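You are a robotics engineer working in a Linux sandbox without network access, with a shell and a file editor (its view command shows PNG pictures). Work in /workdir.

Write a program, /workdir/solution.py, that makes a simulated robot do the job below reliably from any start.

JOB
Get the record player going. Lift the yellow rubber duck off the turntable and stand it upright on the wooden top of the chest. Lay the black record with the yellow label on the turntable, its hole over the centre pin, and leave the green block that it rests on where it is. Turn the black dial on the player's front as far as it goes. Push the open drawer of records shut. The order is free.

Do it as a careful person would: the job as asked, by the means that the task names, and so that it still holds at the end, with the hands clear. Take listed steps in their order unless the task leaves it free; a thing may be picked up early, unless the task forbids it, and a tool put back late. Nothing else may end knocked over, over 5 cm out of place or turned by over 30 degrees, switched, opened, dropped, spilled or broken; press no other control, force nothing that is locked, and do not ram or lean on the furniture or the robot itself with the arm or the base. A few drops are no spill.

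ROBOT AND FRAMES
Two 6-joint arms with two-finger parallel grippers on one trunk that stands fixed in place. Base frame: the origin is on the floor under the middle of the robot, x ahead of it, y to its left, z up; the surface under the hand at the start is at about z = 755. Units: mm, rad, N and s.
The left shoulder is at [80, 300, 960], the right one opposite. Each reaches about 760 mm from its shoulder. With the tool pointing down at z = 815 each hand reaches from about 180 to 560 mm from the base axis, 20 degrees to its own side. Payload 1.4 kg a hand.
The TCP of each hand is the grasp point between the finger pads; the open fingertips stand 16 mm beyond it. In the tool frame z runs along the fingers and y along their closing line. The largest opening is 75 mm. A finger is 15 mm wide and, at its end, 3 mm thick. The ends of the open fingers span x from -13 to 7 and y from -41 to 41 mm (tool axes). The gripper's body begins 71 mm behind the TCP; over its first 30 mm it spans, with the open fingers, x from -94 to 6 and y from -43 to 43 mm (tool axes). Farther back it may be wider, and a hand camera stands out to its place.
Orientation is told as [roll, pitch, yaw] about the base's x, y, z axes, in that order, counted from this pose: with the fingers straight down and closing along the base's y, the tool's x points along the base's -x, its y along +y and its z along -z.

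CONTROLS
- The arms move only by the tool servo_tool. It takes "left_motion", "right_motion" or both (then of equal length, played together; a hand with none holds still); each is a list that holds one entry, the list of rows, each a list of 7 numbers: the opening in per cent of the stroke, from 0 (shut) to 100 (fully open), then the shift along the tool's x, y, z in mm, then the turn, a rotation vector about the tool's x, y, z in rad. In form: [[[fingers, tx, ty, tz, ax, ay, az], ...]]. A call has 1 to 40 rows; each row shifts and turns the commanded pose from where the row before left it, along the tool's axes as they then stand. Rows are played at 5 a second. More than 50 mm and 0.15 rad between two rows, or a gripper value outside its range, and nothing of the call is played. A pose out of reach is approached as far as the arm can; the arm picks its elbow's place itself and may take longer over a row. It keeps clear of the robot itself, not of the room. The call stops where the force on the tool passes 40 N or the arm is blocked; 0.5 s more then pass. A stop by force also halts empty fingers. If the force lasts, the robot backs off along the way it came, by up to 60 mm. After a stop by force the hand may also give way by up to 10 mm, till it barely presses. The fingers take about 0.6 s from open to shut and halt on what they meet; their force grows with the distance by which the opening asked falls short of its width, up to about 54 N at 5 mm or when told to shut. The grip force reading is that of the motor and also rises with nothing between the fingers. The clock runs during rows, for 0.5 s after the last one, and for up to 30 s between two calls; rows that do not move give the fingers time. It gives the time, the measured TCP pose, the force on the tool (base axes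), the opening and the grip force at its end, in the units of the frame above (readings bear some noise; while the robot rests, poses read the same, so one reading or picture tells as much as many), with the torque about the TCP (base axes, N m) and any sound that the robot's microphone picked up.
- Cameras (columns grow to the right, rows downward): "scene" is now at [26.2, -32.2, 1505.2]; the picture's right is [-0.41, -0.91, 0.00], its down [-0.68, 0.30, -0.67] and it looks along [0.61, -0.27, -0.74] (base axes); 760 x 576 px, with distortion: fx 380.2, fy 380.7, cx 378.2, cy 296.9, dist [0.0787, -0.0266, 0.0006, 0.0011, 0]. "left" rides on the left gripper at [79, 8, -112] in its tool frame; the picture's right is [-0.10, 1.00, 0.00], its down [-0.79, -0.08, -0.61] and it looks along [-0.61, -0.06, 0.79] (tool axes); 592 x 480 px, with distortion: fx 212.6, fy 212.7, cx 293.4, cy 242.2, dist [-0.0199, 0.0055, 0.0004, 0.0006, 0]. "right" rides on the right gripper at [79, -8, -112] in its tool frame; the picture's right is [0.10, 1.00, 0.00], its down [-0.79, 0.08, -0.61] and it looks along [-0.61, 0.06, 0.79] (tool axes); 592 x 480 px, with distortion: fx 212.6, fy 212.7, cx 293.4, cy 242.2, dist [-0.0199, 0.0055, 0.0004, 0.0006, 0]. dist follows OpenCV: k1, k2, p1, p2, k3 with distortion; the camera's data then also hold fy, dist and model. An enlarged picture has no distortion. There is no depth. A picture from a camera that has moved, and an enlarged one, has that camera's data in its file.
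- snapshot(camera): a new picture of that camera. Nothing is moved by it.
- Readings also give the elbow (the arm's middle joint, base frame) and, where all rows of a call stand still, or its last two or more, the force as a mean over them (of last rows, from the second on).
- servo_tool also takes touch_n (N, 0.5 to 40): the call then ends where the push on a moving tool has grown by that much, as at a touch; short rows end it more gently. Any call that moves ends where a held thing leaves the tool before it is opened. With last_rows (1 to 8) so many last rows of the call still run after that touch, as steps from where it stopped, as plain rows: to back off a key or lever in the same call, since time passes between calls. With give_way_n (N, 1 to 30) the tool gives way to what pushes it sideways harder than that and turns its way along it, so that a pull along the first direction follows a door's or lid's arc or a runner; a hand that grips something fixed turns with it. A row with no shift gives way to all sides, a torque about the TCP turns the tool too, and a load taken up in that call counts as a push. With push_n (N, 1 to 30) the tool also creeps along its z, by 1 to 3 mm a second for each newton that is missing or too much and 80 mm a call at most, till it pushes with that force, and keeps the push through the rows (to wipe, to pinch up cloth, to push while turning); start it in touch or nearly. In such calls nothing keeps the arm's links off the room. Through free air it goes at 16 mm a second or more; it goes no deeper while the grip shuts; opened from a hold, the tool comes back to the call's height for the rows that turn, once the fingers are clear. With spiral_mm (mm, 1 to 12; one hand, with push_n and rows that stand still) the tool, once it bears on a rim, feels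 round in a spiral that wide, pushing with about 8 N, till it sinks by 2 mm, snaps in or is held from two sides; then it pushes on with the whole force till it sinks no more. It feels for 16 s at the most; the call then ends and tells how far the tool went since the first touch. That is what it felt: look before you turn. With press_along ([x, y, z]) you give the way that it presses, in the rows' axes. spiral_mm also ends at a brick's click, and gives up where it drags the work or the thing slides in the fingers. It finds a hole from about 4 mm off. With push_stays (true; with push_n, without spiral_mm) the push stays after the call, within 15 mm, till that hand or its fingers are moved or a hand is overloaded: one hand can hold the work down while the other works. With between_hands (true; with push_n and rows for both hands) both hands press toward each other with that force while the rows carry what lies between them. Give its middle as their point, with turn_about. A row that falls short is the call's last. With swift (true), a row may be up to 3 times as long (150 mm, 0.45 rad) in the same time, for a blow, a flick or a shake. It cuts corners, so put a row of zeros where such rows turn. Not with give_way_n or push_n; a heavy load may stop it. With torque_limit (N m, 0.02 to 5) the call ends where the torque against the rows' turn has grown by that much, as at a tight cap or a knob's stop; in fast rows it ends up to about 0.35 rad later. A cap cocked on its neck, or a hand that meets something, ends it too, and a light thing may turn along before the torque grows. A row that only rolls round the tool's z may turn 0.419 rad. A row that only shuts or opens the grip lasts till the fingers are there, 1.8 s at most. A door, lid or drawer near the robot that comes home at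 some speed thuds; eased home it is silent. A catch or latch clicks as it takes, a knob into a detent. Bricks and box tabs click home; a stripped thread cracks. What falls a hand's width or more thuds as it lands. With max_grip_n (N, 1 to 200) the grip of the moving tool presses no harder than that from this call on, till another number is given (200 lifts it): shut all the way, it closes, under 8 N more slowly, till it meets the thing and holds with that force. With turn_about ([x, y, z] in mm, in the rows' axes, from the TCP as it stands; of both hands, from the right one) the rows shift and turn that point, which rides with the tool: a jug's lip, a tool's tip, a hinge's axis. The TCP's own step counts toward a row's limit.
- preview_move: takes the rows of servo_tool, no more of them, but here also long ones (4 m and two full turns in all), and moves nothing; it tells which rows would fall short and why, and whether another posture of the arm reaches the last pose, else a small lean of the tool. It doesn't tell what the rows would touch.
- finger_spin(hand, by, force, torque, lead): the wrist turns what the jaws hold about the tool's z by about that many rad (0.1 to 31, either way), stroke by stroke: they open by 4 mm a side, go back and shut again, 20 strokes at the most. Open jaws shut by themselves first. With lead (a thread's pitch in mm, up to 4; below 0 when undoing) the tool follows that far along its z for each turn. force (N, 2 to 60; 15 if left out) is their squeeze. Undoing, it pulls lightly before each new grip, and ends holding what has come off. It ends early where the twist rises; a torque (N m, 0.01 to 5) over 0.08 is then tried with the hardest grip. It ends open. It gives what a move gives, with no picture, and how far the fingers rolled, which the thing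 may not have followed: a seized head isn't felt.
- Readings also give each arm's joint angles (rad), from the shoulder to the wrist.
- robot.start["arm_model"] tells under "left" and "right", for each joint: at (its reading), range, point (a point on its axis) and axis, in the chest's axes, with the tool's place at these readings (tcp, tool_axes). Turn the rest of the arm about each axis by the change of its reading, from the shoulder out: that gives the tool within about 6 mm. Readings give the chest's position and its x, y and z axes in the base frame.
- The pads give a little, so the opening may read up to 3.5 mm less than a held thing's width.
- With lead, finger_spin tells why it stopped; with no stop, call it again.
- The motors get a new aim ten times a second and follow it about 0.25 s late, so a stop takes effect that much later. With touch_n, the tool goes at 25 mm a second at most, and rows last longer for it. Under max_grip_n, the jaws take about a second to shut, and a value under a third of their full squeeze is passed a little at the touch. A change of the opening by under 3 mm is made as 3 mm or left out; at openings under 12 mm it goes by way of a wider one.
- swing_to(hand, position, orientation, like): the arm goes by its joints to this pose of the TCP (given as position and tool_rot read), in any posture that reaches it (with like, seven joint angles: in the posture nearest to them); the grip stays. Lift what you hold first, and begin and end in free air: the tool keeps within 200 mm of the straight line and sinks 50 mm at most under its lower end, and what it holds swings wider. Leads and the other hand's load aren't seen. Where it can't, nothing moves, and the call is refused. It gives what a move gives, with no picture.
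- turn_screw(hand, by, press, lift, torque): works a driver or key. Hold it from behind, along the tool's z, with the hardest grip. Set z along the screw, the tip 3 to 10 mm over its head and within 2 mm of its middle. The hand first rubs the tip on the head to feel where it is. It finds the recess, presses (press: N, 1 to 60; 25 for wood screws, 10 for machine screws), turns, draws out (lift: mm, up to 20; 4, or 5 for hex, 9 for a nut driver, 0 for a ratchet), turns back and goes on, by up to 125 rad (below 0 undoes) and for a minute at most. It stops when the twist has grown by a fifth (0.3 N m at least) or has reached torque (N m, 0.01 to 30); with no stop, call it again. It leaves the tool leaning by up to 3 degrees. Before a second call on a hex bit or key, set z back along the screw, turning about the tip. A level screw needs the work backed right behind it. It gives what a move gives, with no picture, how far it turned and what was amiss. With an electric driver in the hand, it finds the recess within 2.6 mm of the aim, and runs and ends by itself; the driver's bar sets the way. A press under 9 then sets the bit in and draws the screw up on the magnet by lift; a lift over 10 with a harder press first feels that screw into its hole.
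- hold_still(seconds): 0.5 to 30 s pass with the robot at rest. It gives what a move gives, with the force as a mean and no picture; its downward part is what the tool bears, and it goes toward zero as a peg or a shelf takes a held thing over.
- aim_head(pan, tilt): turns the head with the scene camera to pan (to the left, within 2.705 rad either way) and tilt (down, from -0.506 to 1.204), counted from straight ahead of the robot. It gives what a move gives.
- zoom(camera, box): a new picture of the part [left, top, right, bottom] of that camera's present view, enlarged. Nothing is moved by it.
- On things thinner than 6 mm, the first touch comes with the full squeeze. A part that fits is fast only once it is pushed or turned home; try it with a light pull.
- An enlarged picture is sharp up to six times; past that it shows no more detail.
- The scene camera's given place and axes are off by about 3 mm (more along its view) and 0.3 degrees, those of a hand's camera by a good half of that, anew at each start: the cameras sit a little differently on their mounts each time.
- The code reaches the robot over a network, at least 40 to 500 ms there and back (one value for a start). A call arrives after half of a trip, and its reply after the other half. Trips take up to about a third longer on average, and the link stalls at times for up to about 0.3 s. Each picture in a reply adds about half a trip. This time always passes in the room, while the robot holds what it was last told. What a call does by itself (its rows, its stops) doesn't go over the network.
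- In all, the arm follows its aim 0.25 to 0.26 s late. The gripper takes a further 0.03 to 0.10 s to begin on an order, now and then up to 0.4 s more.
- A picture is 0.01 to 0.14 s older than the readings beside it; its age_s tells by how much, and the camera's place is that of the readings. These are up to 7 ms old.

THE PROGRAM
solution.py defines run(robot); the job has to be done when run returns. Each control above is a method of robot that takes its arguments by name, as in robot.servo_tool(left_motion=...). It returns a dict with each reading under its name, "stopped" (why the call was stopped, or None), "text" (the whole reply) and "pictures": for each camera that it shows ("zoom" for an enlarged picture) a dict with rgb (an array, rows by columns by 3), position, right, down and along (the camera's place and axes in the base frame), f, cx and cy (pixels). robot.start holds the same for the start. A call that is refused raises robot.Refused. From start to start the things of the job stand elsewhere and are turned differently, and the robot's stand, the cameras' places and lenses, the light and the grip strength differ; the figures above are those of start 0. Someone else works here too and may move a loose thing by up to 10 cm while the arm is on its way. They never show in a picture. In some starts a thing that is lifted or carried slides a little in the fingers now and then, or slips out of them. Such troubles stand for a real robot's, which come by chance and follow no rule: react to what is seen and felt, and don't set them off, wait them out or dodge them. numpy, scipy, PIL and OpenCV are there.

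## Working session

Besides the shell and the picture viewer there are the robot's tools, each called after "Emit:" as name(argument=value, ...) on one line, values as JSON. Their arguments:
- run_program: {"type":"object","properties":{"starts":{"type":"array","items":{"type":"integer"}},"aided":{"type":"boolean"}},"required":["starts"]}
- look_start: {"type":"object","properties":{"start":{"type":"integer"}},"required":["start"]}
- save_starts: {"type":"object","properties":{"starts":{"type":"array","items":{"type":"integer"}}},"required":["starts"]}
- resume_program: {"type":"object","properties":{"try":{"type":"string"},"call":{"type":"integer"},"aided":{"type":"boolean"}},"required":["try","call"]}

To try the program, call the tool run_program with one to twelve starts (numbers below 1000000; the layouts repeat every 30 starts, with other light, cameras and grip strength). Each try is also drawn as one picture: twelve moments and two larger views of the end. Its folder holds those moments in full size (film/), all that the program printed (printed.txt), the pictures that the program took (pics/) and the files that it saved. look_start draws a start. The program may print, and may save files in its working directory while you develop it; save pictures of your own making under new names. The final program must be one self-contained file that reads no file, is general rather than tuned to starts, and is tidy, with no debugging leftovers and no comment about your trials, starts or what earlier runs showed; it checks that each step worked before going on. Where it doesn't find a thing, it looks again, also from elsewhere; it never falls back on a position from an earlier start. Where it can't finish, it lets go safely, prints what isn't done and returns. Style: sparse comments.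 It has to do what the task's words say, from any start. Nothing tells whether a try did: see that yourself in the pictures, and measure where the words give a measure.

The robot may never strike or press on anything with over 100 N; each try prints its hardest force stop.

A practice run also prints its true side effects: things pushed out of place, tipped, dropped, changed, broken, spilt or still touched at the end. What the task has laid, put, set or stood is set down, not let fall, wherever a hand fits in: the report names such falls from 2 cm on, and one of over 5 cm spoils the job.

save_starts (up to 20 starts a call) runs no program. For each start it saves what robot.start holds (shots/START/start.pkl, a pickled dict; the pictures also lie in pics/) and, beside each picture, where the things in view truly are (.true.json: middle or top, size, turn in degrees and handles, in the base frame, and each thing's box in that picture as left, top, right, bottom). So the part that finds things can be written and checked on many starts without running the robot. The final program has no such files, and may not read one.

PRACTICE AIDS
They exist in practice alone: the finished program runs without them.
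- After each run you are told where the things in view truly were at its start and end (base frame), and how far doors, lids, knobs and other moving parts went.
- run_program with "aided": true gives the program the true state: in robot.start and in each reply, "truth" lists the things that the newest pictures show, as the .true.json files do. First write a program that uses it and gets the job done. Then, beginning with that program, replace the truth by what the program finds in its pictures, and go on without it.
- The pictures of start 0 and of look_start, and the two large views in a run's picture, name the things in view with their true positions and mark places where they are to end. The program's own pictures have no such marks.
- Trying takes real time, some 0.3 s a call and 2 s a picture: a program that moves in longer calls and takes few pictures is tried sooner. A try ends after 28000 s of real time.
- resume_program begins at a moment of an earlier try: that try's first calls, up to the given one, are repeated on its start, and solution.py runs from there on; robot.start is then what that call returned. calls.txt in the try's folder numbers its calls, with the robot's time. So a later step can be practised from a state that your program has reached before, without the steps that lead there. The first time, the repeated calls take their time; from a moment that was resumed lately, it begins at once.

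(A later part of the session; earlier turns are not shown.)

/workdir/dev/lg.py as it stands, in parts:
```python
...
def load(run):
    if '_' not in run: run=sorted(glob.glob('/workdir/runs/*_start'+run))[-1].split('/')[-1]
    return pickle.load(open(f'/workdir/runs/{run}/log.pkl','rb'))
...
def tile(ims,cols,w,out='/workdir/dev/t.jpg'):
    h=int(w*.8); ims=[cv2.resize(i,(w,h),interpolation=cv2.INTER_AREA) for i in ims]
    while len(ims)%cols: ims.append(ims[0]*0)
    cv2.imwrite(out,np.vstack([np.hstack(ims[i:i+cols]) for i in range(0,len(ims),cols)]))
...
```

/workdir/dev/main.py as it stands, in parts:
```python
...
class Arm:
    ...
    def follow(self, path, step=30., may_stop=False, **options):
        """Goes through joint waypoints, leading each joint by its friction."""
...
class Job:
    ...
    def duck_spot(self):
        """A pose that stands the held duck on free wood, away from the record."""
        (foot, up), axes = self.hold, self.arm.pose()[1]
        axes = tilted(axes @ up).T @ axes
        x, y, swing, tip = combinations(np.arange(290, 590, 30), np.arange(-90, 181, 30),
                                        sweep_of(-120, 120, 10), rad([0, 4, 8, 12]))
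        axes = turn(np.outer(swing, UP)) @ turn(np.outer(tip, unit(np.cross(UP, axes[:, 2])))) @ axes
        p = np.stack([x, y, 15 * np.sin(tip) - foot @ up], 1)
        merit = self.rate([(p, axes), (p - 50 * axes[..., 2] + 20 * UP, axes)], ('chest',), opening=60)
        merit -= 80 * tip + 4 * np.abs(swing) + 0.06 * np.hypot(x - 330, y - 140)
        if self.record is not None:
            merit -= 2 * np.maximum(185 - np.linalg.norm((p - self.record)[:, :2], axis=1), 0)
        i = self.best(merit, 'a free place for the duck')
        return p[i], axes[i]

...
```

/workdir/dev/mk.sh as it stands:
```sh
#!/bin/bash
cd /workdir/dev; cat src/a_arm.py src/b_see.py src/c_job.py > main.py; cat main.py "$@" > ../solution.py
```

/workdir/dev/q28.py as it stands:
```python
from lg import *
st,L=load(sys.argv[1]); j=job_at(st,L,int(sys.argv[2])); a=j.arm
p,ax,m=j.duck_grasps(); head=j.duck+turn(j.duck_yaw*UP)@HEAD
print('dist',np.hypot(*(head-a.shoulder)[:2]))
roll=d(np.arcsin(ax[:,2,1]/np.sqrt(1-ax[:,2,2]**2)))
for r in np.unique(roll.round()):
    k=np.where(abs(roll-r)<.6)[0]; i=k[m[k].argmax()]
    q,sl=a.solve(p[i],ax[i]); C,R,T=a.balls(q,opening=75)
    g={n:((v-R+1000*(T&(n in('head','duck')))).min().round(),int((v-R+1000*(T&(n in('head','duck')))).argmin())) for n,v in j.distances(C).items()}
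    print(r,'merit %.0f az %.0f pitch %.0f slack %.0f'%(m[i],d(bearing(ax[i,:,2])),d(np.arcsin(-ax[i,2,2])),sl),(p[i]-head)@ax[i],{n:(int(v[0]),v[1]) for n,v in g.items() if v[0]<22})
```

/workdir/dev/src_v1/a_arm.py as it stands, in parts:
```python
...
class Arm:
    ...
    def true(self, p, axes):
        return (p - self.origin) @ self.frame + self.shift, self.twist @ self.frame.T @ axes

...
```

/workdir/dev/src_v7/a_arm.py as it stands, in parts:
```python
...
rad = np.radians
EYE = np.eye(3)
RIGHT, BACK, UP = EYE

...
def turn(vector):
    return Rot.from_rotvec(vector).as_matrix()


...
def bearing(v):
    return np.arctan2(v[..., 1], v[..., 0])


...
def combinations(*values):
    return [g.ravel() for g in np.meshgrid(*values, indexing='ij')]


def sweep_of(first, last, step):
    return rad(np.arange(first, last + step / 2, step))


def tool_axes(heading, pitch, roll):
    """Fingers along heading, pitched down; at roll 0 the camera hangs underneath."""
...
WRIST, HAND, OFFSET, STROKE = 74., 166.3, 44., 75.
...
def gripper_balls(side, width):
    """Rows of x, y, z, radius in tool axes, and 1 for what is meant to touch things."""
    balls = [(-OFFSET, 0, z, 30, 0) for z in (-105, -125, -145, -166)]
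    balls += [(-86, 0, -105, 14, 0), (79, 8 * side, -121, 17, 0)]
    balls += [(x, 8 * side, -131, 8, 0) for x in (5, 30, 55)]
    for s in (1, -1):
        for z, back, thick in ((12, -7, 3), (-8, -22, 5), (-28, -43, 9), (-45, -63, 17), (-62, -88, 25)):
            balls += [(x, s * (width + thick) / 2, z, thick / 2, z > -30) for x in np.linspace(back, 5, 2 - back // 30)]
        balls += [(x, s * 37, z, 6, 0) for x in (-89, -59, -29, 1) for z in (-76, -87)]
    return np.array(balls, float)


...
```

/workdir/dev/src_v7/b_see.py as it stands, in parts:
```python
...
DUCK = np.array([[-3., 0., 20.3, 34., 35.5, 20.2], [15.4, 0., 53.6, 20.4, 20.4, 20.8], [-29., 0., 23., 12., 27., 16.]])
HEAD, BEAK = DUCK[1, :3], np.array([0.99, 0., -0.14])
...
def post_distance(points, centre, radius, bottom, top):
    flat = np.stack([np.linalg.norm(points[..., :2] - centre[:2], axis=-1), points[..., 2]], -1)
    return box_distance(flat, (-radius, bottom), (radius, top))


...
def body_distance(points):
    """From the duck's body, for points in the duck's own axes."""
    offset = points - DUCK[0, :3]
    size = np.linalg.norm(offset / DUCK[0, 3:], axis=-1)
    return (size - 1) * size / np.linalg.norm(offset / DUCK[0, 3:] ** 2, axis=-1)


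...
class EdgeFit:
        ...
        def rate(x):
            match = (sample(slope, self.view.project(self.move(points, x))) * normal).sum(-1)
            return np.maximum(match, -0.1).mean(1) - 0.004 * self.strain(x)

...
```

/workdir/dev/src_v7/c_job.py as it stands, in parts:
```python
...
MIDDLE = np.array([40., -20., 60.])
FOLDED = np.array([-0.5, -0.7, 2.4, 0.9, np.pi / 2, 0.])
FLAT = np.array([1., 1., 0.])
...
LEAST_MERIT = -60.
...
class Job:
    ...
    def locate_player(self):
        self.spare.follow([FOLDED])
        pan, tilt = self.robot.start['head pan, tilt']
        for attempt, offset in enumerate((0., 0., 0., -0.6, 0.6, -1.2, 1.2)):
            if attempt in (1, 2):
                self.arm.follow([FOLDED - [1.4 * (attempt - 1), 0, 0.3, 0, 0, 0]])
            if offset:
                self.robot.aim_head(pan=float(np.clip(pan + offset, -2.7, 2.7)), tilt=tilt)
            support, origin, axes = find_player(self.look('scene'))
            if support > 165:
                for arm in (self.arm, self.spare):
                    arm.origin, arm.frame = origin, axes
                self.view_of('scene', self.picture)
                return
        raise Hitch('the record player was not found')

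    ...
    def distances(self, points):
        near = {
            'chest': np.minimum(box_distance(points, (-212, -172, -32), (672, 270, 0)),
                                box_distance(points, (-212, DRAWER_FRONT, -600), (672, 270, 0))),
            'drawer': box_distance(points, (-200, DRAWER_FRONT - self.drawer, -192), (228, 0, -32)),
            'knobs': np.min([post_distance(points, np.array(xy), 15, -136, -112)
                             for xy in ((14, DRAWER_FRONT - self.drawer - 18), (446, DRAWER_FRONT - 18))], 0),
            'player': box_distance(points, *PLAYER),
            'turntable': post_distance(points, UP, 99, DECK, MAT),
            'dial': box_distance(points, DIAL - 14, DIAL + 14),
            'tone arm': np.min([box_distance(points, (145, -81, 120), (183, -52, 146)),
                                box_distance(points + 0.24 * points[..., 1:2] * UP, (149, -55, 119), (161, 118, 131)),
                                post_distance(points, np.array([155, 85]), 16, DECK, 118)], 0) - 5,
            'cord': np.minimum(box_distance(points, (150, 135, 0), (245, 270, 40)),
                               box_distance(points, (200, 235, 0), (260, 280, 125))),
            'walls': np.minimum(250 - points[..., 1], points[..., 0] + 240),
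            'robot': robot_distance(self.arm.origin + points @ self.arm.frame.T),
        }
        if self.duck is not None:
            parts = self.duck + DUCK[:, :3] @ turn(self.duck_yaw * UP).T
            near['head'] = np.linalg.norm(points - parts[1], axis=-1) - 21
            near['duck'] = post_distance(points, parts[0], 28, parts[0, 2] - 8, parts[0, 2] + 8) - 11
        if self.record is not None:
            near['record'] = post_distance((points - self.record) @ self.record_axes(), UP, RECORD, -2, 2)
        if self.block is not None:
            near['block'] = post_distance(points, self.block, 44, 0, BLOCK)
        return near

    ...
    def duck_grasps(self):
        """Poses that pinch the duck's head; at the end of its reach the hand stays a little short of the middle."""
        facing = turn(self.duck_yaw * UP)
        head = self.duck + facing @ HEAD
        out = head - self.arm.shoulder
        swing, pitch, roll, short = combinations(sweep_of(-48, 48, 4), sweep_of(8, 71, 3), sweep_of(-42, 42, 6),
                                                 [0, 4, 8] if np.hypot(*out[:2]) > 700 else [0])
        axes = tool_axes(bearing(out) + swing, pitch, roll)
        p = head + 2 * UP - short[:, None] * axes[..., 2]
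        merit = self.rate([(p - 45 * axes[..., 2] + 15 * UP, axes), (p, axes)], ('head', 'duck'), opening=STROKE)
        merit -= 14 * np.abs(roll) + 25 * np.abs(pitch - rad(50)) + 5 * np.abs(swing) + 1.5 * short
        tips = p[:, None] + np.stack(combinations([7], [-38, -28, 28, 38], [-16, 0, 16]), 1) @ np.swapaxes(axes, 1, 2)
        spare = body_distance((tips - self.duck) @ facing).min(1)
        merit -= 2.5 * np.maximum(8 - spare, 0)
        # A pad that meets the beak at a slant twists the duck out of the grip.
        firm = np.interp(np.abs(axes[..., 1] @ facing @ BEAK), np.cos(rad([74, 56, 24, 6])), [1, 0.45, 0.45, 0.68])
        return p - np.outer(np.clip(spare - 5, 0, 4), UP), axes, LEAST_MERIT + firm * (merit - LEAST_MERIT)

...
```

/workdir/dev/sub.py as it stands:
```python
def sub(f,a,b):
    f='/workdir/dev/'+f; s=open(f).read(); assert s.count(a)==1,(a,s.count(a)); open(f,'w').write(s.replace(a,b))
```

```bash
cd /workdir/dev; python - <<'E'
from sub import sub
sub('src/a_arm.py',"(79, 8 * side, -121, 17, 0)]","(80, 8 * side, -119, 19, 0)]")
sub('src/b_see.py','''    """From the duck's body, for points in the duck's own axes."""
    offset = points - DUCK[0, :3]
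    size = np.linalg.norm(offset / DUCK[0, 3:], axis=-1)
    return (size - 1) * size / np.linalg.norm(offset / DUCK[0, 3:] ** 2, axis=-1)
''','''    """From the duck's body and tail, for points in the duck's own axes."""
    offset = points[..., None, :] - DUCK[::2, :3]
    size = np.linalg.norm(offset / DUCK[::2, 3:], axis=-1)
    return ((size - 1) * size / np.linalg.norm(offset / DUCK[::2, 3:] ** 2, axis=-1)).min(-1)
''')
sub('src/c_job.py','''            parts = self.duck + DUCK[:, :3] @ turn(self.duck_yaw * UP).T
            near['head'] = np.linalg.norm(points - parts[1], axis=-1) - 21
            near['duck'] = post_distance(points, parts[0], 28, parts[0, 2] - 8, parts[0, 2] + 8) - 11
''','''            own = (points - self.duck) @ turn(self.duck_yaw * UP)
            near['duck'] = np.minimum(np.linalg.norm(own - HEAD, axis=-1) - 21, body_distance(own))
''')
sub('src/c_job.py','''        swing, pitch, roll, short = combinations(sweep_of(-48, 48, 4), sweep_of(8, 71, 3), sweep_of(-42, 42, 6),
                                                 [0, 4, 8] if np.hypot(*out[:2]) > 700 else [0])
        axes = tool_axes(bearing(out) + swing, pitch, roll)
        p = head + 2 * UP - short[:, None] * axes[..., 2]
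        merit = self.rate([(p - 45 * axes[..., 2] + 15 * UP, axes), (p, axes)], ('head', 'duck'), opening=STROKE)
        merit -= 14 * np.abs(roll) + 25 * np.abs(pitch - rad(50)) + 5 * np.abs(swing) + 1.5 * short
        tips = p[:, None] + np.stack(combinations([7], [-38, -28, 28, 38], [-16, 0, 16]), 1) @ np.swapaxes(axes, 1, 2)
        spare = body_distance((tips - self.duck) @ facing).min(1)
        merit -= 2.5 * np.maximum(8 - spare, 0)
''','''        far = np.hypot(*out[:2]) > 700
        pitches, shorts = (sweep_of(8, 41, 1.5), [0, 4, 8, 11]) if far else (sweep_of(8, 71, 3), [0])
        swing, pitch, roll, short = combinations(sweep_of(-48, 48, 4), pitches, sweep_of(-42, 42, 6), shorts)
        axes = tool_axes(bearing(out) + swing, pitch, roll)
        p = head + 2 * UP - short[:, None] * axes[..., 2]
        tips = p[:, None] + np.stack(combinations([7], [-38, -28, 28, 38], [-16, 0, 16]), 1) @ np.swapaxes(axes, 1, 2)
        spare = body_distance((tips - self.duck) @ facing).min(1)
        p -= np.outer(np.clip(np.minimum(spare - 5, 4 - short / 2), 0, None), UP)
        merit = self.rate([(p - 45 * axes[..., 2] + 15 * UP, axes), (p, axes)], ('duck',), opening=STROKE)
        merit -= 14 * np.abs(roll) + 25 * np.abs(pitch - rad(50)) + 5 * np.abs(swing) + 1.5 * short
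        merit -= 2.5 * np.maximum(8 - spare, 0)
''')
sub('src/c_job.py',"return p - np.outer(np.clip(spare - 5, 0, 4), UP), axes, LEAST_MERIT","return p, axes, LEAST_MERIT")
E
./mk.sh; python q28.py 031_start210 63
python - <<'E'
import json,glob,numpy as np
R=[]
for f in glob.glob('/workdir/shots/*/pics/*scene*.true.json'):
    T=json.load(open(f)); T=T if isinstance(T,list) else T.get('things',T)
    s=int(f.split('/')[3]); t={}
    for x in T: t.setdefault(x['name'],{}).update(x)
    if 'turntable' in t and 'rubber duck' in t and 'top' in t['turntable']:
        pin=np.array(t['turntable']['top'][:2]); du=np.array(t['rubber duck']['centre'][:2]); y=np.radians(t['rubber duck']['yaw'])
        h=du+15*np.array([np.cos(y),np.sin(y)])
        R.append((round(np.linalg.norm(pin-[60,-300])-np.linalg.norm(h-pin)),round(np.linalg.norm(pin-[60,-300])),s%30,s))
print(sorted(R)[::-1][:16])
E
```

```text
dist 737.6173609743632
-42.0 merit -145 az 167 pitch 8 slack 13 [-1.5 -1.3 -4.3] {'player': (13, 5), 'turntable': (17, 28), 'tone arm': (-11, 5), 'duck': (-3, 23)}
-36.0 merit -117 az 175 pitch 8 slack 7 [-1.6 -1.2 -8.3] {'player': (8, 5), 'tone arm': (-9, 8), 'duck': (3, 23)}
-30.0 merit -82 az 131 pitch 8 slack 2 [ -1.7  -1.  -11.3] {'player': (3, 5), 'tone arm': (5, 5), 'duck': (10, 23)}
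-24.0 merit -72 az 135 pitch 10 slack 4 [-1.8 -0.8 -8.3] {'player': (2, 5), 'tone arm': (5, 5), 'duck': (12, 23)}
-18.0 merit -49 az 135 pitch 12 slack 2 [ -1.9  -0.6 -11.4] {'player': (6, 5), 'tone arm': (6, 5), 'duck': (18, 23)}
-12.0 merit -52 az 139 pitch 14 slack 1 [-1.9 -0.4 -8.5] {'player': (6, 5), 'tone arm': (4, 5), 'duck': (20, 23)}
-6.0 merit -35 az 139 pitch 16 slack 1 [ -1.9  -0.2 -11.5] {'player': (9, 5), 'tone arm': (8, 5)}
-0.0 merit -35 az 143 pitch 16 slack 4 [ -1.9  -0.  -11.5] {'player': (7, 5), 'tone arm': (8, 5)}
6.0 merit -38 az 143 pitch 16 slack 4 [ -1.9   0.2 -11.5] {'player': (7, 5), 'tone arm': (13, 7)}
12.0 merit -28 az 143 pitch 17 slack 2 [ -1.9   0.4 -11.6] {'player': (11, 5), 'tone arm': (16, 7)}
18.0 merit -39 az 139 pitch 17 slack 2 [ -1.8   0.6 -11.6] {'player': (13, 5), 'tone arm': (21, 64), 'duck': (21, 51)}
24.0 merit -46 az 123 pitch 12 slack 2 [ -1.8   0.8 -11.4] {'player': (11, 5), 'duck': (13, 51)}
30.0 merit -54 az 127 pitch 16 slack 2 [ -1.7   1.  -11.5] {'player': (21, 5), 'duck': (12, 51)}
36.0 merit -65 az 127 pitch 16 slack 5 [ -1.6   1.1 -11.5] {'duck': (10, 51)}
42.0 merit -81 az 131 pitch 18 slack 3 [ -1.4   1.3 -11.6] {'duck': (10, 51)}
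[(747, 776, 17, 1067), (747, 776, 17, 1037), (747, 776, 17, 1007), (747, 776, 17, 17), (740, 769, 0, 1080), (740, 769, 0, 1050), (740, 769, 0, 1020), (740, 769, 0, 0), (713, 761, 3, 1053), (713, 761, 3, 1023), (713, 761, 3, 3), (710, 732, 13, 1063), (710, 732, 13, 1033), (710, 732, 13, 1003), (710, 732, 13, 13), (698, 741, 1, 1081)]
```

```bash
cd /workdir/dev; python - <<'E'
import json,glob,numpy as np,collections
R=collections.defaultdict(list)
for f in glob.glob('/workdir/shots/*/pics/*scene*.true.json'):
    T=json.load(open(f)); T=T if isinstance(T,list) else T.get('things',T)
    s=int(f.split('/')[3]); t={}
    for x in T: t.setdefault(x['name'],{}).update(x)
    R[tuple(round(t.get(n,{}).get('now',-99)) for n in ('tone arm','tone arm pivot','record player dial'))].append(s)
for k,v in R.items(): print(k,len(v),sorted(v)[:20])
E
grep -h -o "TRUE arm [-0-9]*\|TRUE pivot [-0-9]*\|TRUE dial [-0-9]*" /workdir/runs/0*/dev.txt | sort | uniq -c; for f in /workdir/runs/0*/dev.txt; do head -1 $f | grep -q "arm -\?0" && echo $f; done; ls /workdir/runs/030_start201 /workdir/runs/030_start201/pics | head -20
```

```text
(-14, 0, 0) 95 [0, 1, 2, 3, 5, 6, 7, 9, 10, 11, 12, 13, 14, 15, 16, 17, 18, 20, 21, 22]
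(-14, -99, 0) 7 [8, 24, 1008, 1014, 1044, 1068, 1074]
(-99, -99, 0) 6 [4, 1021, 1024, 1028, 1043, 1081]
     88 TRUE arm -14
      1 TRUE arm 0
      1 TRUE dial -0
    106 TRUE dial 0
      1 TRUE dial 1
      1 TRUE dial 40
      1 TRUE dial 48
     58 TRUE dial 60
      9 TRUE pivot -0
    104 TRUE pivot 0
      2 TRUE pivot 1
      1 TRUE pivot 2
      1 TRUE pivot 3
      1 TRUE pivot 7
      1 TRUE pivot 8
/workdir/runs/030_start201:
calls.txt
film
film.png
pics
printed.txt
solution.py

/workdir/runs/030_start201/pics:
000_left.json
000_left.png
000_right.json
000_right.png
000_scene.json
000_scene.png
002_scene.json
002_scene.png
005_scene.json
005_scene.png
006_zoom.json
```

```bash
cd /workdir/dev; grep -l "TRUE arm 0" /workdir/runs/0*/dev.txt; grep -B6 "TRUE arm 0" /workdir/runs/0*/dev.txt | cut -c1-230; python - <<'E'
from lg import *
import os
D='/workdir/runs/030_start201/pics/'; F=sorted(f for f in os.listdir(D) if f.endswith('png')); print(F[:14])
tile([cv2.imread(D+'006_zoom.png'),cv2.imread(sorted(glob.glob('/workdir/runs/030_start202/pics/*zoom.png'))[0])],2,640)
E
```

```text
/workdir/runs/018_start11/dev.txt
/workdir/runs/018_start11/dev.txt-  #143 t254 _snd<go<show_record<place_reco 11 p [349.1 -46.5 210.8] F [ 1  0 -1] T [-2  8  0] w 1.1 52 q [-24  33 198  63  26   2]  
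/workdir/runs/018_start11/dev.txt-DROP [349. -47. 211.]
/workdir/runs/018_start11/dev.txt-  #144 t255 _snd<go<show_record<place_reco 4 p [386.8 -47.1 209.3] F [ 0 -4  2] T [4 0 0] w 74.9 0 q [-33  35 196  98  27 -35]  
/workdir/runs/018_start11/dev.txt-  #145 t257 _snd<go<show_record<place_reco 1 p [386.8 -47.  209.8] F [-1 -4  0] T [3 1 0] w 0.0 39 q [-33  35 195 100  27 -35]  
/workdir/runs/018_start11/dev.txt-Hitch: the right arm was left.
/workdir/runs/018_start11/dev.txt-  #146 t261 _snd<park<survey<attempt 16 p [525.2  -7.6 205.9] F [ 2 -1 -2] T [2 5 4] w 0.0 38 q [-25   0 190 120 158   0]  
/workdir/runs/018_start11/dev.txt:  #147 snapshot scene scan<survey<attempt  TRUE record [236 -76  52] y113 t144 TRUE arm 0 TRUE pivot 7
['000_left.png', '000_right.png', '000_scene.png', '002_scene.png', '005_scene.png', '006_zoom.png', '007_zoom.png', '008_zoom.png', '009_zoom.png', '012_right.png', '015_right.png', '018_right.png', '035_scene.png', '036_zoom.png']
```

View /workdir/dev/t.jpg

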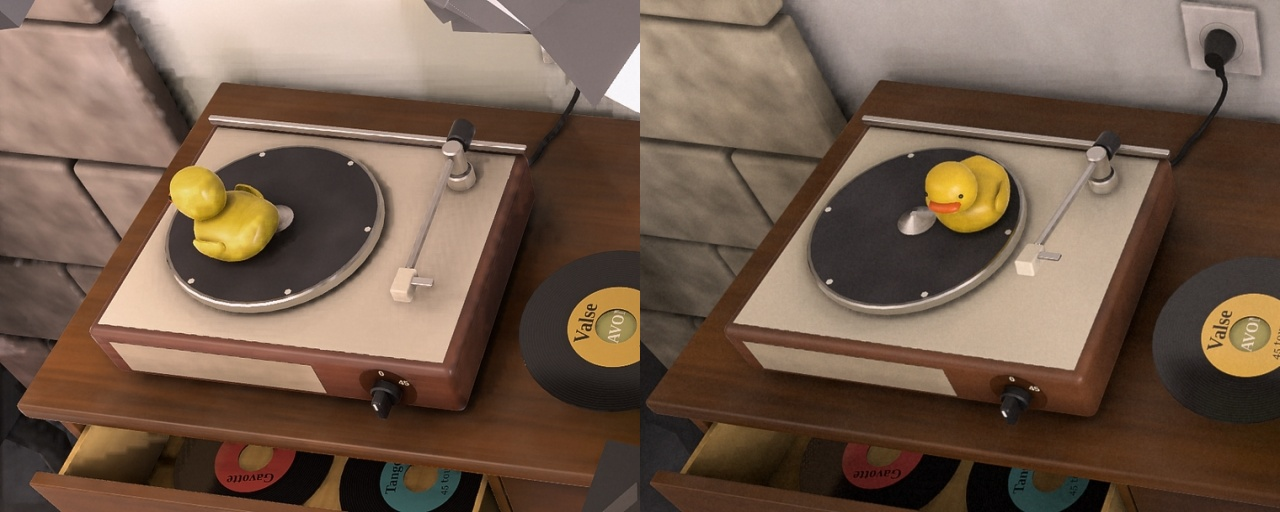

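```bash
cd /workdir/dev; python - <<'E'
from sub import sub
sub('src/c_job.py',"FOLDED = np.array([-0.5, -0.7, 2.4, 0.9, np.pi / 2, 0.])","FOLDED = np.array([-0.45, -0.66, 2.4, 0.9, np.pi / 2, 0.])")
sub('src/c_job.py',"self.spare.follow([FOLDED])","self.spare.follow([FOLDED], may_stop=True)")
sub('src/c_job.py',"0, 0.3, 0, 0, 0]])","0, 0.3, 0, 0, 0]], may_stop=True)")
E
./mk.sh hook.py
```

```text
(no output)
```

Emit:
run_program(starts=[208,210,227,257,240,287], aided=true)

```text
start 208: the program ran to its end; ended at 269 s after 118 calls; force stops 0; side effects: none; picture: runs/033_start208/film.png
truly, at the start (base frame, mm): rubber duck middle [749.0, -84.0, 874.0], turned -16.0 degrees; music chest top top [631.0, -254.0, 752.0], turned -134.0 degrees; valse record middle [470.0, -250.0, 813.0], turned -44.0 degrees; turntable top [750.0, -48.0, 836.0], turned -134.0 degrees; record player dial middle [544.0, -51.0, 792.0], turned to 0.0 degrees (shut 0.0, open 60.0); records drawer middle [698.0, -17.0, 624.0], slid to 70.0 (shut 0.0, open 299.0); block of soap middle [470.0, -250.0, 782.0], turned -44.0 degrees; cards drawer middle [447.0, -376.0, 624.0], slid to 0.0 (shut 0.0, open 299.0); tone arm middle [663.0, -181.0, 867.0], turned to -13.6 degrees (shut -14.0, open 0.0); tone arm pivot middle [703.0, -219.0, 851.0], turned to 0.0 degrees (shut 0.0, open 36.0); record player cord middle [773.0, -325.0, 769.0]; record player plug middle [786.0, -404.0, 852.0], turned -134.0 degrees; record player middle [722.0, -77.0, 795.0], turned -134.0 degrees; maps drawer middle [447.0, -376.0, 472.0], slid to 0.0 (shut 0.0, open 299.0); tango record middle [596.0, -51.0, 588.0], turned -36.0 degrees; turntable middle [750.0, -48.0, 831.0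], turned to 0.0 degrees (shut 0.0, open 360.0)
truly, at the end (base frame, mm): rubber duck middle [579.0, -400.0, 790.0], turned -9.0 degrees; music chest top top [631.0, -254.0, 752.0], turned -134.0 degrees; valse record middle [749.0, -48.0, 837.0], turned -91.0 degrees; turntable top [750.0, -48.0, 836.0], turned -116.0 degrees; record player dial middle [544.0, -51.0, 792.0], turned to 60.0 degrees (shut 0.0, open 60.0); records drawer middle [748.0, -66.0, 624.0], slid to -0.0 (shut 0.0, open 299.0); block of soap middle [470.0, -250.0, 782.0], turned -44.0 degrees; record player plug middle [786.0, -404.0, 852.0], turned -134.0 degrees; tone arm pivot middle [703.0, -219.0, 851.0], turned to 0.0 degrees (shut 0.0, open 36.0); tone arm middle [663.0, -181.0, 867.0], turned to -13.7 degrees (shut -14.0, open 0.0); record player cord middle [773.0, -325.0, 769.0]; cards drawer middle [447.0, -376.0, 624.0], slid to 0.0 (shut 0.0, open 299.0); record player middle [722.0, -77.0, 795.0], turned -134.0 degrees; turntable middle [750.0, -48.0, 831.0], turned to 5381.8 degrees (shut 0.0, open 360.0)
truly, parts that move: record player dial turns from 0 (shut) to 60 (open) degrees: 0 at the start, 0 to 60 on the way, 60 at the end; records drawer slides from 0 (shut) to 299 (open) mm: 70 at the start, 0 to 70 on the way, -0 at the end; cards drawer slides from 0 (shut) to 299 (open) mm: 0 at the start, 0 to 0 on the way, 0 at the end; tone arm turns from -14 (shut) to 0 (open) degrees: -13.6 at the start, -13.7 to -13.6 on the way, -13.7 at the end; tone arm pivot turns from 0 (shut) to 36 (open) degrees: 0 at the start, 0 to 0 on the way, 0 at the end; maps drawer slides from 0 (shut) to 299 (open) mm: 0 at the start, 0 to 0 on the way, 0 at the end; turntable turns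 from 0 (shut) to 360 (open) degrees: 0 at the start, 0 to 5381.8 on the way, 5381.8 at the end; candles drawer slides from 0 (shut) to 299 (open) mm: 0 at the start, 0 to 0 on the way, 0 at the end
Done.

start 210: the program ran to its end; ended at 325 s after 161 calls; force stops 0; side effects: none; picture: runs/033_start210/film.png
truly, at the start (base frame, mm): rubber duck middle [789.0, -113.0, 876.0], turned 90.0 degrees; music chest top top [692.0, -283.0, 755.0], turned -129.0 degrees; valse record middle [531.0, -294.0, 816.0], turned -39.0 degrees; turntable top [794.0, -69.0, 839.0], turned -129.0 degrees; record player dial middle [589.0, -88.0, 795.0], turned to 0.0 degrees (shut 0.0, open 60.0); records drawer middle [739.0, -42.0, 626.0], slid to 70.0 (shut 0.0, open 299.0); block of soap middle [531.0, -294.0, 785.0], turned -39.0 degrees; cards drawer middle [519.0, -420.0, 626.0], slid to 0.0 (shut 0.0, open 299.0); tone arm middle [719.0, -208.0, 869.0], turned to -13.6 degrees (shut -14.0, open 0.0); tone arm pivot middle [761.0, -243.0, 854.0], turned to 0.0 degrees (shut 0.0, open 36.0); record player middle [768.0, -100.0, 797.0], turned -129.0 degrees; tango record middle [641.0, -85.0, 590.0], turned -31.0 degrees; maps drawer middle [519.0, -420.0, 474.0], slid to 0.0 (shut 0.0, open 299.0)
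truly, at the end (base frame, mm): rubber duck middle [676.0, -415.0, 792.0], turned 20.0 degrees; music chest top top [692.0, -283.0, 755.0], turned -129.0 degrees; valse record middle [794.0, -70.0, 840.0], turned -2.0 degrees; turntable top [794.0, -69.0, 839.0], turned -104.0 degrees; record player dial middle [589.0, -88.0, 795.0], turned to 60.0 degrees (shut 0.0, open 60.0); records drawer middle [793.0, -87.0, 626.0], slid to -0.0 (shut 0.0, open 299.0); tone arm middle [719.0, -208.0, 869.0], turned to -13.7 degrees (shut -14.0, open 0.0)
truly, parts that move: record player dial turns from 0 (shut) to 60 (open) degrees: 0 at the start, 0 to 60 on the way, 60 at the end; records drawer slides from 0 (shut) to 299 (open) mm: 70 at the start, -0 to 70 on the way, -0 at the end; cards drawer slides from 0 (shut) to 299 (open) mm: 0 at the start, 0 to 0 on the way, 0 at the end; tone arm turns from -14 (shut) to 0 (open) degrees: -13.6 at the start, -13.7 to -13.6 on the way, -13.7 at the end; tone arm pivot turns from 0 (shut) to 36 (open) degrees: 0 at the start, 0 to 0 on the way, 0 at the end; maps drawer slides from 0 (shut) to 299 (open) mm: 0 at the start, 0 to 0 on the way, 0 at the end; turntable turns from 0 (shut) to 360 (open) degrees: 0 at the start, -0.8 to 2345.2 on the way, 2345.2 at the end; candles drawer slides from 0 (shut) to 299 (open) mm: 0 at the start, 0 to 0 on the way, 0 at the end
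Done.

start 227: the program ran to its end; ended at 262 s after 134 calls; force stops 0; side effects: none; picture: runs/033_start227/film.png
truly, at the start (base frame, mm): rubber duck middle [753.0, -29.0, 879.0], turned 56.0 degrees; music chest top top [682.0, -243.0, 757.0], turned -130.0 degrees; valse record middle [521.0, -250.0, 818.0], turned -40.0 degrees; turntable top [787.0, -30.0, 841.0], turned -130.0 degrees; record player dial middle [582.0, -46.0, 797.0], turned to 0.0 degrees (shut 0.0, open 60.0); records drawer middle [733.0, -2.0, 628.0], slid to 70.0 (shut 0.0, open 299.0); block of soap middle [521.0, -250.0, 787.0], turned -40.0 degrees; cards drawer middle [506.0, -377.0, 628.0], slid to 0.0 (shut 0.0, open 299.0); tone arm middle [710.0, -168.0, 871.0], turned to -13.6 degrees (shut -14.0, open 0.0); tone arm pivot middle [751.0, -203.0, 856.0], turned to 0.0 degrees (shut 0.0, open 36.0); maps drawer middle [506.0, -377.0, 476.0], slid to 0.0 (shut 0.0, open 299.0); record player cord middle [829.0, -304.0, 774.0]; record player middle [761.0, -61.0, 799.0], turned -130.0 degrees
truly, at the end (base frame, mm): rubber duck middle [680.0, -389.0, 794.0], turned 55.0 degrees; music chest top top [682.0, -243.0, 757.0], turned -130.0 degrees; valse record middle [787.0, -31.0, 842.0], turned 13.0 degrees; turntable top [787.0, -30.0, 841.0], turned -14.0 degrees; record player dial middle [582.0, -46.0, 797.0], turned to 60.0 degrees (shut 0.0, open 60.0); records drawer middle [786.0, -48.0, 628.0], slid to -0.0 (shut 0.0, open 299.0); record player plug middle [847.0, -383.0, 857.0], turned -130.0 degrees; block of soap middle [521.0, -250.0, 787.0], turned -40.0 degrees; tone arm pivot middle [751.0, -203.0, 856.0], turned to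 0.0 degrees (shut 0.0, open 36.0); tone arm middle [710.0, -168.0, 871.0], turned to -13.7 degrees (shut -14.0, open 0.0); record player cord middle [829.0, -304.0, 774.0]; cards drawer middle [506.0, -377.0, 628.0], slid to 0.0 (shut 0.0, open 299.0)
truly, parts that move: record player dial turns from 0 (shut) to 60 (open) degrees: 0 at the start, 0 to 60 on the way, 60 at the end; records drawer slides from 0 (shut) to 299 (open) mm: 70 at the start, -0 to 70 on the way, -0 at the end; cards drawer slides from 0 (shut) to 299 (open) mm: 0 at the start, 0 to 0 on the way, 0 at the end; tone arm turns from -14 (shut) to 0 (open) degrees: -13.6 at the start, -13.7 to -13.6 on the way, -13.7 at the end; tone arm pivot turns from 0 (shut) to 36 (open) degrees: 0 at the start, 0 to 0 on the way, 0 at the end; maps drawer slides from 0 (shut) to 299 (open) mm: 0 at the start, 0 to 0 on the way, 0 at the end; turntable turns from 0 (shut) to 360 (open) degrees: -0 at the start, -1.1 to 2048 on the way, 2048 at the end; candles drawer slides from 0 (shut) to 299 (open) mm: 0 at the start, 0 to 0 on the way, 0 at the end
Done.

start 257: the program ran to its end; ended at 294 s after 130 calls; force stops 0; side effects: none; picture: runs/033_start257/film.png
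truly, at the start (base frame, mm): rubber duck middle [753.0, -29.0, 879.0], turned 56.0 degrees; music chest top top [682.0, -243.0, 757.0], turned -130.0 degrees; valse record middle [521.0, -250.0, 818.0], turned -40.0 degrees; turntable top [787.0, -30.0, 841.0], turned -130.0 degrees; record player dial middle [582.0, -46.0, 797.0], turned to 0.0 degrees (shut 0.0, open 60.0); records drawer middle [733.0, -2.0, 628.0], slid to 70.0 (shut 0.0, open 299.0); block of soap middle [521.0, -250.0, 787.0], turned -40.0 degrees; cards drawer middle [506.0, -377.0, 628.0], slid to 0.0 (shut 0.0, open 299.0); tone arm middle [710.0, -168.0, 871.0], turned to -13.6 degrees (shut -14.0, open 0.0); tone arm pivot middle [751.0, -203.0, 856.0], turned to 0.0 degrees (shut 0.0, open 36.0); maps drawer middle [506.0, -377.0, 476.0], slid to 0.0 (shut 0.0, open 299.0); record player cord middle [829.0, -304.0, 774.0]; record player middle [761.0, -61.0, 799.0], turned -130.0 degrees
truly, at the end (base frame, mm): rubber duck middle [680.0, -384.0, 794.0], turned 49.0 degrees; music chest top top [682.0, -243.0, 757.0], turned -130.0 degrees; valse record middle [787.0, -30.0, 842.0], turned 138.0 degrees; turntable top [787.0, -30.0, 841.0], turned 113.0 degrees; record player dial middle [582.0, -46.0, 797.0], turned to 60.0 degrees (shut 0.0, open 60.0); records drawer middle [786.0, -48.0, 628.0], slid to -0.0 (shut 0.0, open 299.0); block of soap middle [521.0, -250.0, 787.0], turned -40.0 degrees; cards drawer middle [506.0, -377.0, 628.0], slid to 0.0 (shut 0.0, open 299.0); tone arm middle [710.0, -168.0, 871.0], turned to -13.7 degrees (shut -14.0, open 0.0); tone arm pivot middle [751.0, -203.0, 856.0], turned to 0.0 degrees (shut 0.0, open 36.0); record player plug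 middle [847.0, -383.0, 857.0], turned -130.0 degrees; record player cord middle [829.0, -304.0, 774.0]; record player middle [761.0, -61.0, 799.0], turned -130.0 degrees
truly, parts that move: record player dial turns from 0 (shut) to 60 (open) degrees: 0 at the start, 0 to 60 on the way, 60 at the end; records drawer slides from 0 (shut) to 299 (open) mm: 70 at the start, -0 to 70 on the way, -0 at the end; cards drawer slides from 0 (shut) to 299 (open) mm: 0 at the start, 0 to 0 on the way, 0 at the end; tone arm turns from -14 (shut) to 0 (open) degrees: -13.6 at the start, -13.7 to -13.6 on the way, -13.7 at the end; tone arm pivot turns from 0 (shut) to 36 (open) degrees: 0 at the start, 0 to 0 on the way, 0 at the end; maps drawer slides from 0 (shut) to 299 (open) mm: 0 at the start, 0 to 0 on the way, 0 at the end; turntable turns from 0 (shut) to 360 (open) degrees: -0 at the start, -3.1 to 2710.4 on the way, 2710.4 at the end; candles drawer slides from 0 (shut) to 299 (open) mm: 0 at the start, 0 to 0 on the way, 0 at the end
Done.

start 240: the program ran to its end; ended at 320 s after 140 calls; force stops 0; side effects: none; picture: runs/033_start240/film.png
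truly, at the start (base frame, mm): rubber duck middle [789.0, -113.0, 876.0], turned 90.0 degrees; music chest top top [692.0, -283.0, 755.0], turned -129.0 degrees; valse record middle [531.0, -294.0, 816.0], turned -39.0 degrees; turntable top [794.0, -69.0, 839.0], turned -129.0 degrees; record player dial middle [589.0, -88.0, 795.0], turned to 0.0 degrees (shut 0.0, open 60.0); records drawer middle [739.0, -42.0, 626.0], slid to 70.0 (shut 0.0, open 299.0); block of soap middle [531.0, -294.0, 785.0], turned -39.0 degrees; cards drawer middle [519.0, -420.0, 626.0], slid to 0.0 (shut 0.0, open 299.0); tone arm middle [719.0, -208.0, 869.0], turned to -13.6 degrees (shut -14.0, open 0.0); tone arm pivot middle [761.0, -243.0, 854.0], turned to 0.0 degrees (shut 0.0, open 36.0); record player middle [768.0, -100.0, 797.0], turned -129.0 degrees; tango record middle [641.0, -85.0, 590.0], turned -31.0 degrees; maps drawer middle [519.0, -420.0, 474.0], slid to 0.0 (shut 0.0, open 299.0)
truly, at the end (base frame, mm): rubber duck middle [675.0, -412.0, 792.0], turned 8.0 degrees; music chest top top [692.0, -283.0, 755.0], turned -129.0 degrees; valse record middle [793.0, -69.0, 840.0], turned -56.0 degrees; turntable top [794.0, -69.0, 839.0], turned -161.0 degrees; record player dial middle [589.0, -88.0, 795.0], turned to 60.0 degrees (shut 0.0, open 60.0); records drawer middle [793.0, -87.0, 626.0], slid to -0.0 (shut 0.0, open 299.0); tone arm middle [719.0, -208.0, 869.0], turned to -13.7 degrees (shut -14.0, open 0.0)
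truly, parts that move: record player dial turns from 0 (shut) to 60 (open) degrees: 0 at the start, 0 to 60 on the way, 60 at the end; records drawer slides from 0 (shut) to 299 (open) mm: 70 at the start, -0 to 70 on the way, -0 at the end; cards drawer slides from 0 (shut) to 299 (open) mm: 0 at the start, 0 to 0 on the way, 0 at the end; tone arm turns from -14 (shut) to 0 (open) degrees: -13.6 at the start, -13.7 to -13.6 on the way, -13.7 at the end; tone arm pivot turns from 0 (shut) to 36 (open) degrees: 0 at the start, 0 to 0 on the way, 0 at the end; maps drawer slides from 0 (shut) to 299 (open) mm: 0 at the start, 0 to 0 on the way, 0 at the end; turntable turns from 0 (shut) to 360 (open) degrees: 0 at the start, -2.3 to 2402.1 on the way, 2402.1 at the end; candles drawer slides from 0 (shut) to 299 (open) mm: 0 at the start, 0 to 0 on the way, 0 at the end
Done.

start 287: the program ran to its end; ended at 354 s after 139 calls; force stops 0; side effects: none; picture: runs/033_start287/film.png
truly, at the start (base frame, mm): rubber duck middle [753.0, -29.0, 879.0], turned 56.0 degrees; music chest top top [682.0, -243.0, 757.0], turned -130.0 degrees; valse record middle [521.0, -250.0, 818.0], turned -40.0 degrees; turntable top [787.0, -30.0, 841.0], turned -130.0 degrees; record player dial middle [582.0, -46.0, 797.0], turned to 0.0 degrees (shut 0.0, open 60.0); records drawer middle [733.0, -2.0, 628.0], slid to 70.0 (shut 0.0, open 299.0); block of soap middle [521.0, -250.0, 787.0], turned -40.0 degrees; cards drawer middle [506.0, -377.0, 628.0], slid to 0.0 (shut 0.0, open 299.0); tone arm middle [710.0, -168.0, 871.0], turned to -13.6 degrees (shut -14.0, open 0.0); tone arm pivot middle [751.0, -203.0, 856.0], turned to 0.0 degrees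 (shut 0.0, open 36.0); maps drawer middle [506.0, -377.0, 476.0], slid to 0.0 (shut 0.0, open 299.0); record player middle [761.0, -61.0, 799.0], turned -130.0 degrees; record player cord middle [829.0, -304.0, 774.0]
truly, at the end (base frame, mm): rubber duck middle [682.0, -386.0, 794.0], turned 37.0 degrees; music chest top top [682.0, -243.0, 757.0], turned -130.0 degrees; valse record middle [787.0, -30.0, 842.0], turned -51.0 degrees; turntable top [787.0, -30.0, 841.0], turned -78.0 degrees; record player dial middle [582.0, -46.0, 797.0], turned to 60.0 degrees (shut 0.0, open 60.0); records drawer middle [786.0, -48.0, 628.0], slid to -0.0 (shut 0.0, open 299.0); record player plug middle [847.0, -383.0, 857.0], turned -130.0 degrees; block of soap middle [521.0, -250.0, 787.0], turned -40.0 degrees; tone arm pivot middle [751.0, -203.0, 856.0], turned to 0.0 degrees (shut 0.0, open 36.0); tone arm middle [710.0, -168.0, 871.0], turned to -13.7 degrees (shut -14.0, open 0.0); record player cord middle [829.0, -304.0, 774.0]; cards drawer middle [506.0, -377.0, 628.0], slid to 0.0 (shut 0.0, open 299.0)
truly, parts that move: record player dial turns from 0 (shut) to 60 (open) degrees: 0 at the start, 0 to 60 on the way, 60 at the end; records drawer slides from 0 (shut) to 299 (open) mm: 70 at the start, -0 to 70 on the way, -0 at the end; cards drawer slides from 0 (shut) to 299 (open) mm: 0 at the start, 0 to 0 on the way, 0 at the end; tone arm turns from -14 (shut) to 0 (open) degrees: -13.6 at the start, -13.7 to -13.6 on the way, -13.7 at the end; tone arm pivot turns from 0 (shut) to 36 (open) degrees: 0 at the start, 0 to 0 on the way, 0 at the end; maps drawer slides from 0 (shut) to 299 (open) mm: 0 at the start, 0 to 0 on the way, 0 at the end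; turntable turns from 0 (shut) to 360 (open) degrees: -0 at the start, -0.4 to 2733.4 on the way, 2733.4 at the end; candles drawer slides from 0 (shut) to 299 (open) mm: 0 at the start, 0 to 0 on the way, 0 at the end
Hitch: the hand has lost its load.
Done.
```

```bash
cd /workdir/runs; for s in 208 210 227 257 240 287; do echo "== $s: $(grep '^best' 033_start$s/dev.txt | sed 's/best //; s/the //; s/a free place for //' | tr '\n' ',')"; grep -B2 -A2 "grip<pick_duck.* w [2-5]" 033_start$s/dev.txt | cut -c1-150; done; grep -B3 -A6 "lost its load" 033_start287/dev.txt | cut -c1-200
```

```text
== 208: drawer 51,duck -7,duck -8,duck 22,record 23,record 15,turntable 10,turntable 30,turntable 10,dial 21,dial 19,
fit_duck 0.92 [26.5 24.9 84.3] 116 
  #37 t114 line<reach_for_duck<pick_duck< 13 p [ 18.3  38.6 137.3] F [-11   5  -2] T [-6 -2 -5] w 74.8 0 q [ 36 132  54  10 198  58]  
  #38 t117 grip<pick_duck<move_duck<attem 1 p [ 18.7  39.6 136.8] F [-6  2  0] T [-2 -9 -2] w 39.6 16 q [ 36 132  53  12 198  57]  
  #39 t118 line<pick_duck<move_duck<attem 3 p [ 25.4  29.2 164.9] F [ 0  0 -2] T [ 4 10  2] w 39.6 17 q [ 37 122  60  17 199  57]  
best a free place for the duck 22
== 210: drawer 57,duck -24,duck -27,duck 17,record 28,record 22,turntable 11,turntable 28,turntable 10,dial 29,dial 29,
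  #66 t162 settle<line<reach_for_duck<pic 1 p [ 29.7 -27.1 141.4] F [ 9 -5  0] T [ 2 -2 -4] w 74.7 0 q [ 31 137  47   9 166  27]  
  #67 t163 settle<line<reach_for_duck<pic 1 p [ 28.2 -27.7 141.6] F [ 7 -4  1] T [7 3 8] w 74.7 0 q [ 32 137  48   7 166  28]  
  #68 t166 grip<pick_duck<move_duck<attem 1 p [ 26.6 -27.7 142.3] F [-12   8   1] T [-5 -9  4] w 40.9 16 q [ 32 137  48   6 166  28]  
  #69 t167 line<pick_duck<move_duck<attem 3 p [ 36.1 -34.4 169.2] F [-11   9  -1] T [ 2 -1  3] w 40.9 16 q [ 32 124  61   8 166  28]  
best a free place for the duck 17
== 227: drawer 54,duck -42,duck -42,duck 17,record 24,record 17,turntable 12,turntable 30,turntable 11,dial 29,dial 29,
  #43 t108 settle<line<reach_for_duck<pic 1 p [ 13.9 -33.8 140.1] F [-5  2  1] T [-8 -4 -1] w 75.1 0 q [ 40 132  54  -2 169   8]  
  #44 t109 settle<line<reach_for_duck<pic 1 p [ 12.6 -36.5 138.6] F [12 -5  1] T [ 0  4 -1] w 75.1 0 q [ 41 132  54  -2 169   8]  
  #45 t112 grip<pick_duck<move_duck<attem 1 p [ 13.4 -34.1 139.4] F [ 6 -3  1] T [ 5 -1 -1] w 42.5 18 q [ 40 133  52   0 169   8]  
  #46 t113 line<pick_duck<move_duck<attem 3 p [ 23.7 -42.1 165.2] F [-16   9  -1] T [3 1 2] w 42.5 17 q [ 41 120  64   2 169   9]  
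best a free place for the duck 17
== 257: drawer 54,duck -42,duck -42,duck 17,record 23,record 18,turntable 11,turntable 29,turntable 12,dial 29,dial 29,
  #39 t110 settle<line<reach_for_duck<pic 1 p [ 11.2 -35.8 141.3] F [11 -6  0] T [13  8 -3] w 74.5 0 q [ 41 136  46   2 169   8]  
  #40 t111 settle<line<reach_for_duck<pic 1 p [ 12.7 -32.5 143. ] F [ 3 -2  0] T [-3 -1 -2] w 74.5 0 q [ 40 136  46   2 169   8]  
  #41 t114 grip<pick_duck<move_duck<attem 1 p [ 12.8 -30.4 141.2] F [10 -5  0] T [ 0  9 -9] w 42.2 17 q [ 40 136  46   0 169   8]  
  #42 t115 line<pick_duck<move_duck<attem 3 p [ 21.6 -38.8 165. ] F [-5  3 -1] T [-3 12  7] w 42.2 18 q [ 41 124  59   2 170   8]  
best a free place for the duck 17
== 240: drawer 57,duck -19,duck -22,duck 23,record 29,record 20,turntable 12,turntable 27,turntable 11,dial 29,dial 29,
  #62 t166 settle<line<reach_for_duck<pic 3 p [ 29.2 -28.5 141.2] F [-7  4 -1] T [ 0 -9  1] w 75.1 0 q [ 33 135  49  12 173  20]  
  #63 t166 settle<line<reach_for_duck<pic 1 p [ 29.4 -28.6 139. ] F [ 0 -1  0] T [ 3 -2  3] w 75.1 0 q [ 33 135  49  12 173  20]  
  #64 t170 grip<pick_duck<move_duck<attem 1 p [ 27.3 -27.6 146.1] F [10 -6  0] T [ 8 13  2] w 42.1 17 q [ 33 135  48  11 173  20]  
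  #65 t171 line<pick_duck<move_duck<attem 3 p [ 35.6 -36.1 173.6] F [-7  5 -2] T [11 12  5] w 42.1 17 q [ 34 122  62  12 173  20]  
best a free place for the duck 23
== 287: drawer 54,duck -41,duck -41,duck -41,duck -41,duck 17,record 25,record 17,turntable 12,turntable 29,turntable 12,dial 29,dial 29,
fit_duck 0.92 [ 20.6 -27.4  85.6] 184 
  #37 t115 line<reach_for_duck<pick_duck< 15 p [ 11.2 -33.7 145.2] F [11 -6  2] T [ 1 10 -6] w 74.9 0 q [ 41 133  52  -2 170   8]  
  #38 t118 grip<pick_duck<move_duck<attem 1 p [ 11.3 -32.8 144.8] F [ 7 -4  1] T [ 6  7 -2] w 42.6 17 q [ 41 133  51  -1 170   8]  
  #39 t121 line<pick_duck<move_duck<attem 3 p [ 21.3 -38.2 170.1] F [16 -7 -1] T [ 6 10  3] w 30.7 0 q [ 41 122  61   2 170   8] stopped in row 3 (rig
Hitch: the hand has lost its load.
--
  #56 t173 line<reach_for_duck<pick_duck< 17 p [  9.4 -35.5 148. ] F [-4  1 -1] T [-7 -5 -5] w 74.6 0 q [ 41 139  37   9 170   8]  
  #57 t174 settle<line<reach_for_duck<pic 1 p [  9.1 -34.5 145.3] F [ 3 -2  1] T [ 7  3 -2] w 74.6 0 q [ 41 142  32  12 170   8]  
  #58 t177 grip<pick_duck<move_duck<attem 1 p [ 11.2 -32.9 138.9] F [ 1 -1  1] T [ 5  4 -3] w 42.4 17 q [ 41 144  28  14 170   8]  
  #59 t179 line<pick_duck<move_duck<attem 4 p [ 20.1 -41.9 163.3] F [ 7 -3 -2] T [ 5 10  1] w 42.4 17 q [ 41 127  50  12 169   9]  
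best a free place for the duck 17
  #37 t115 line<reach_for_duck<pick_duck< 15 p [ 11.2 -33.7 145.2] F [11 -6  2] T [ 1 10 -6] w 74.9 0 q [ 41 133  52  -2 170   8]  
  #38 t118 grip<pick_duck<move_duck<attem 1 p [ 11.3 -32.8 144.8] F [ 7 -4  1] T [ 6  7 -2] w 42.6 17 q [ 41 133  51  -1 170   8]  
  #39 t121 line<pick_duck<move_duck<attem 3 p [ 21.3 -38.2 170.1] F [16 -7 -1] T [ 6 10  3] w 30.7 0 q [ 41 122  61   2 170   8] stopped in row 3 (right hand): the held thing left the tool; the comman
Hitch: the hand has lost its load.
  #40 t122 grip<recover<attempt 3 p [ 20.7 -37.8 173.6] F [ 7 -3  0] T [-1  2  2] w 55.6 0 q [ 41 122  61   2 170   8]  
  #41 t125 back_off<recover<attempt 7 p [ 20.8 -83.2 167.9] F [-14   6   0] T [  0 -13  10] w 55.6 0 q [ 48 109  88 -10 176   9]  
  #42 t129 park<survey<attempt 16 p [262.1 -83.1 459. ] F [-5  3  4] T [ 2  8 -8] w 55.6 0 q [ 25   0 161  -1 157   0]  
  #43 snapshot scene scan<survey<attempt  TRUE duck [ 20 -29 121] y-175 t0
  #44 zoom scene scan<survey<attempt 
fit_player 306/334 [ 0.  0. -0.] [0. 0. 0.] strain 0 
```

```bash
cd /workdir/dev; python - <<'E'
from sub import sub
sub('src/a_arm.py',"RIGHT, BACK, UP = EYE","BACK, UP = EYE[1:]")
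E
grep -n "RIGHT" src/*.py; ./mk.sh; rm -rf src_v8; cp -r src src_v8; cd ..; python -c "import solution"; awk 'length>120' solution.py | wc -l; wc -l solution.py
```

```text
0
1597 solution.py
```

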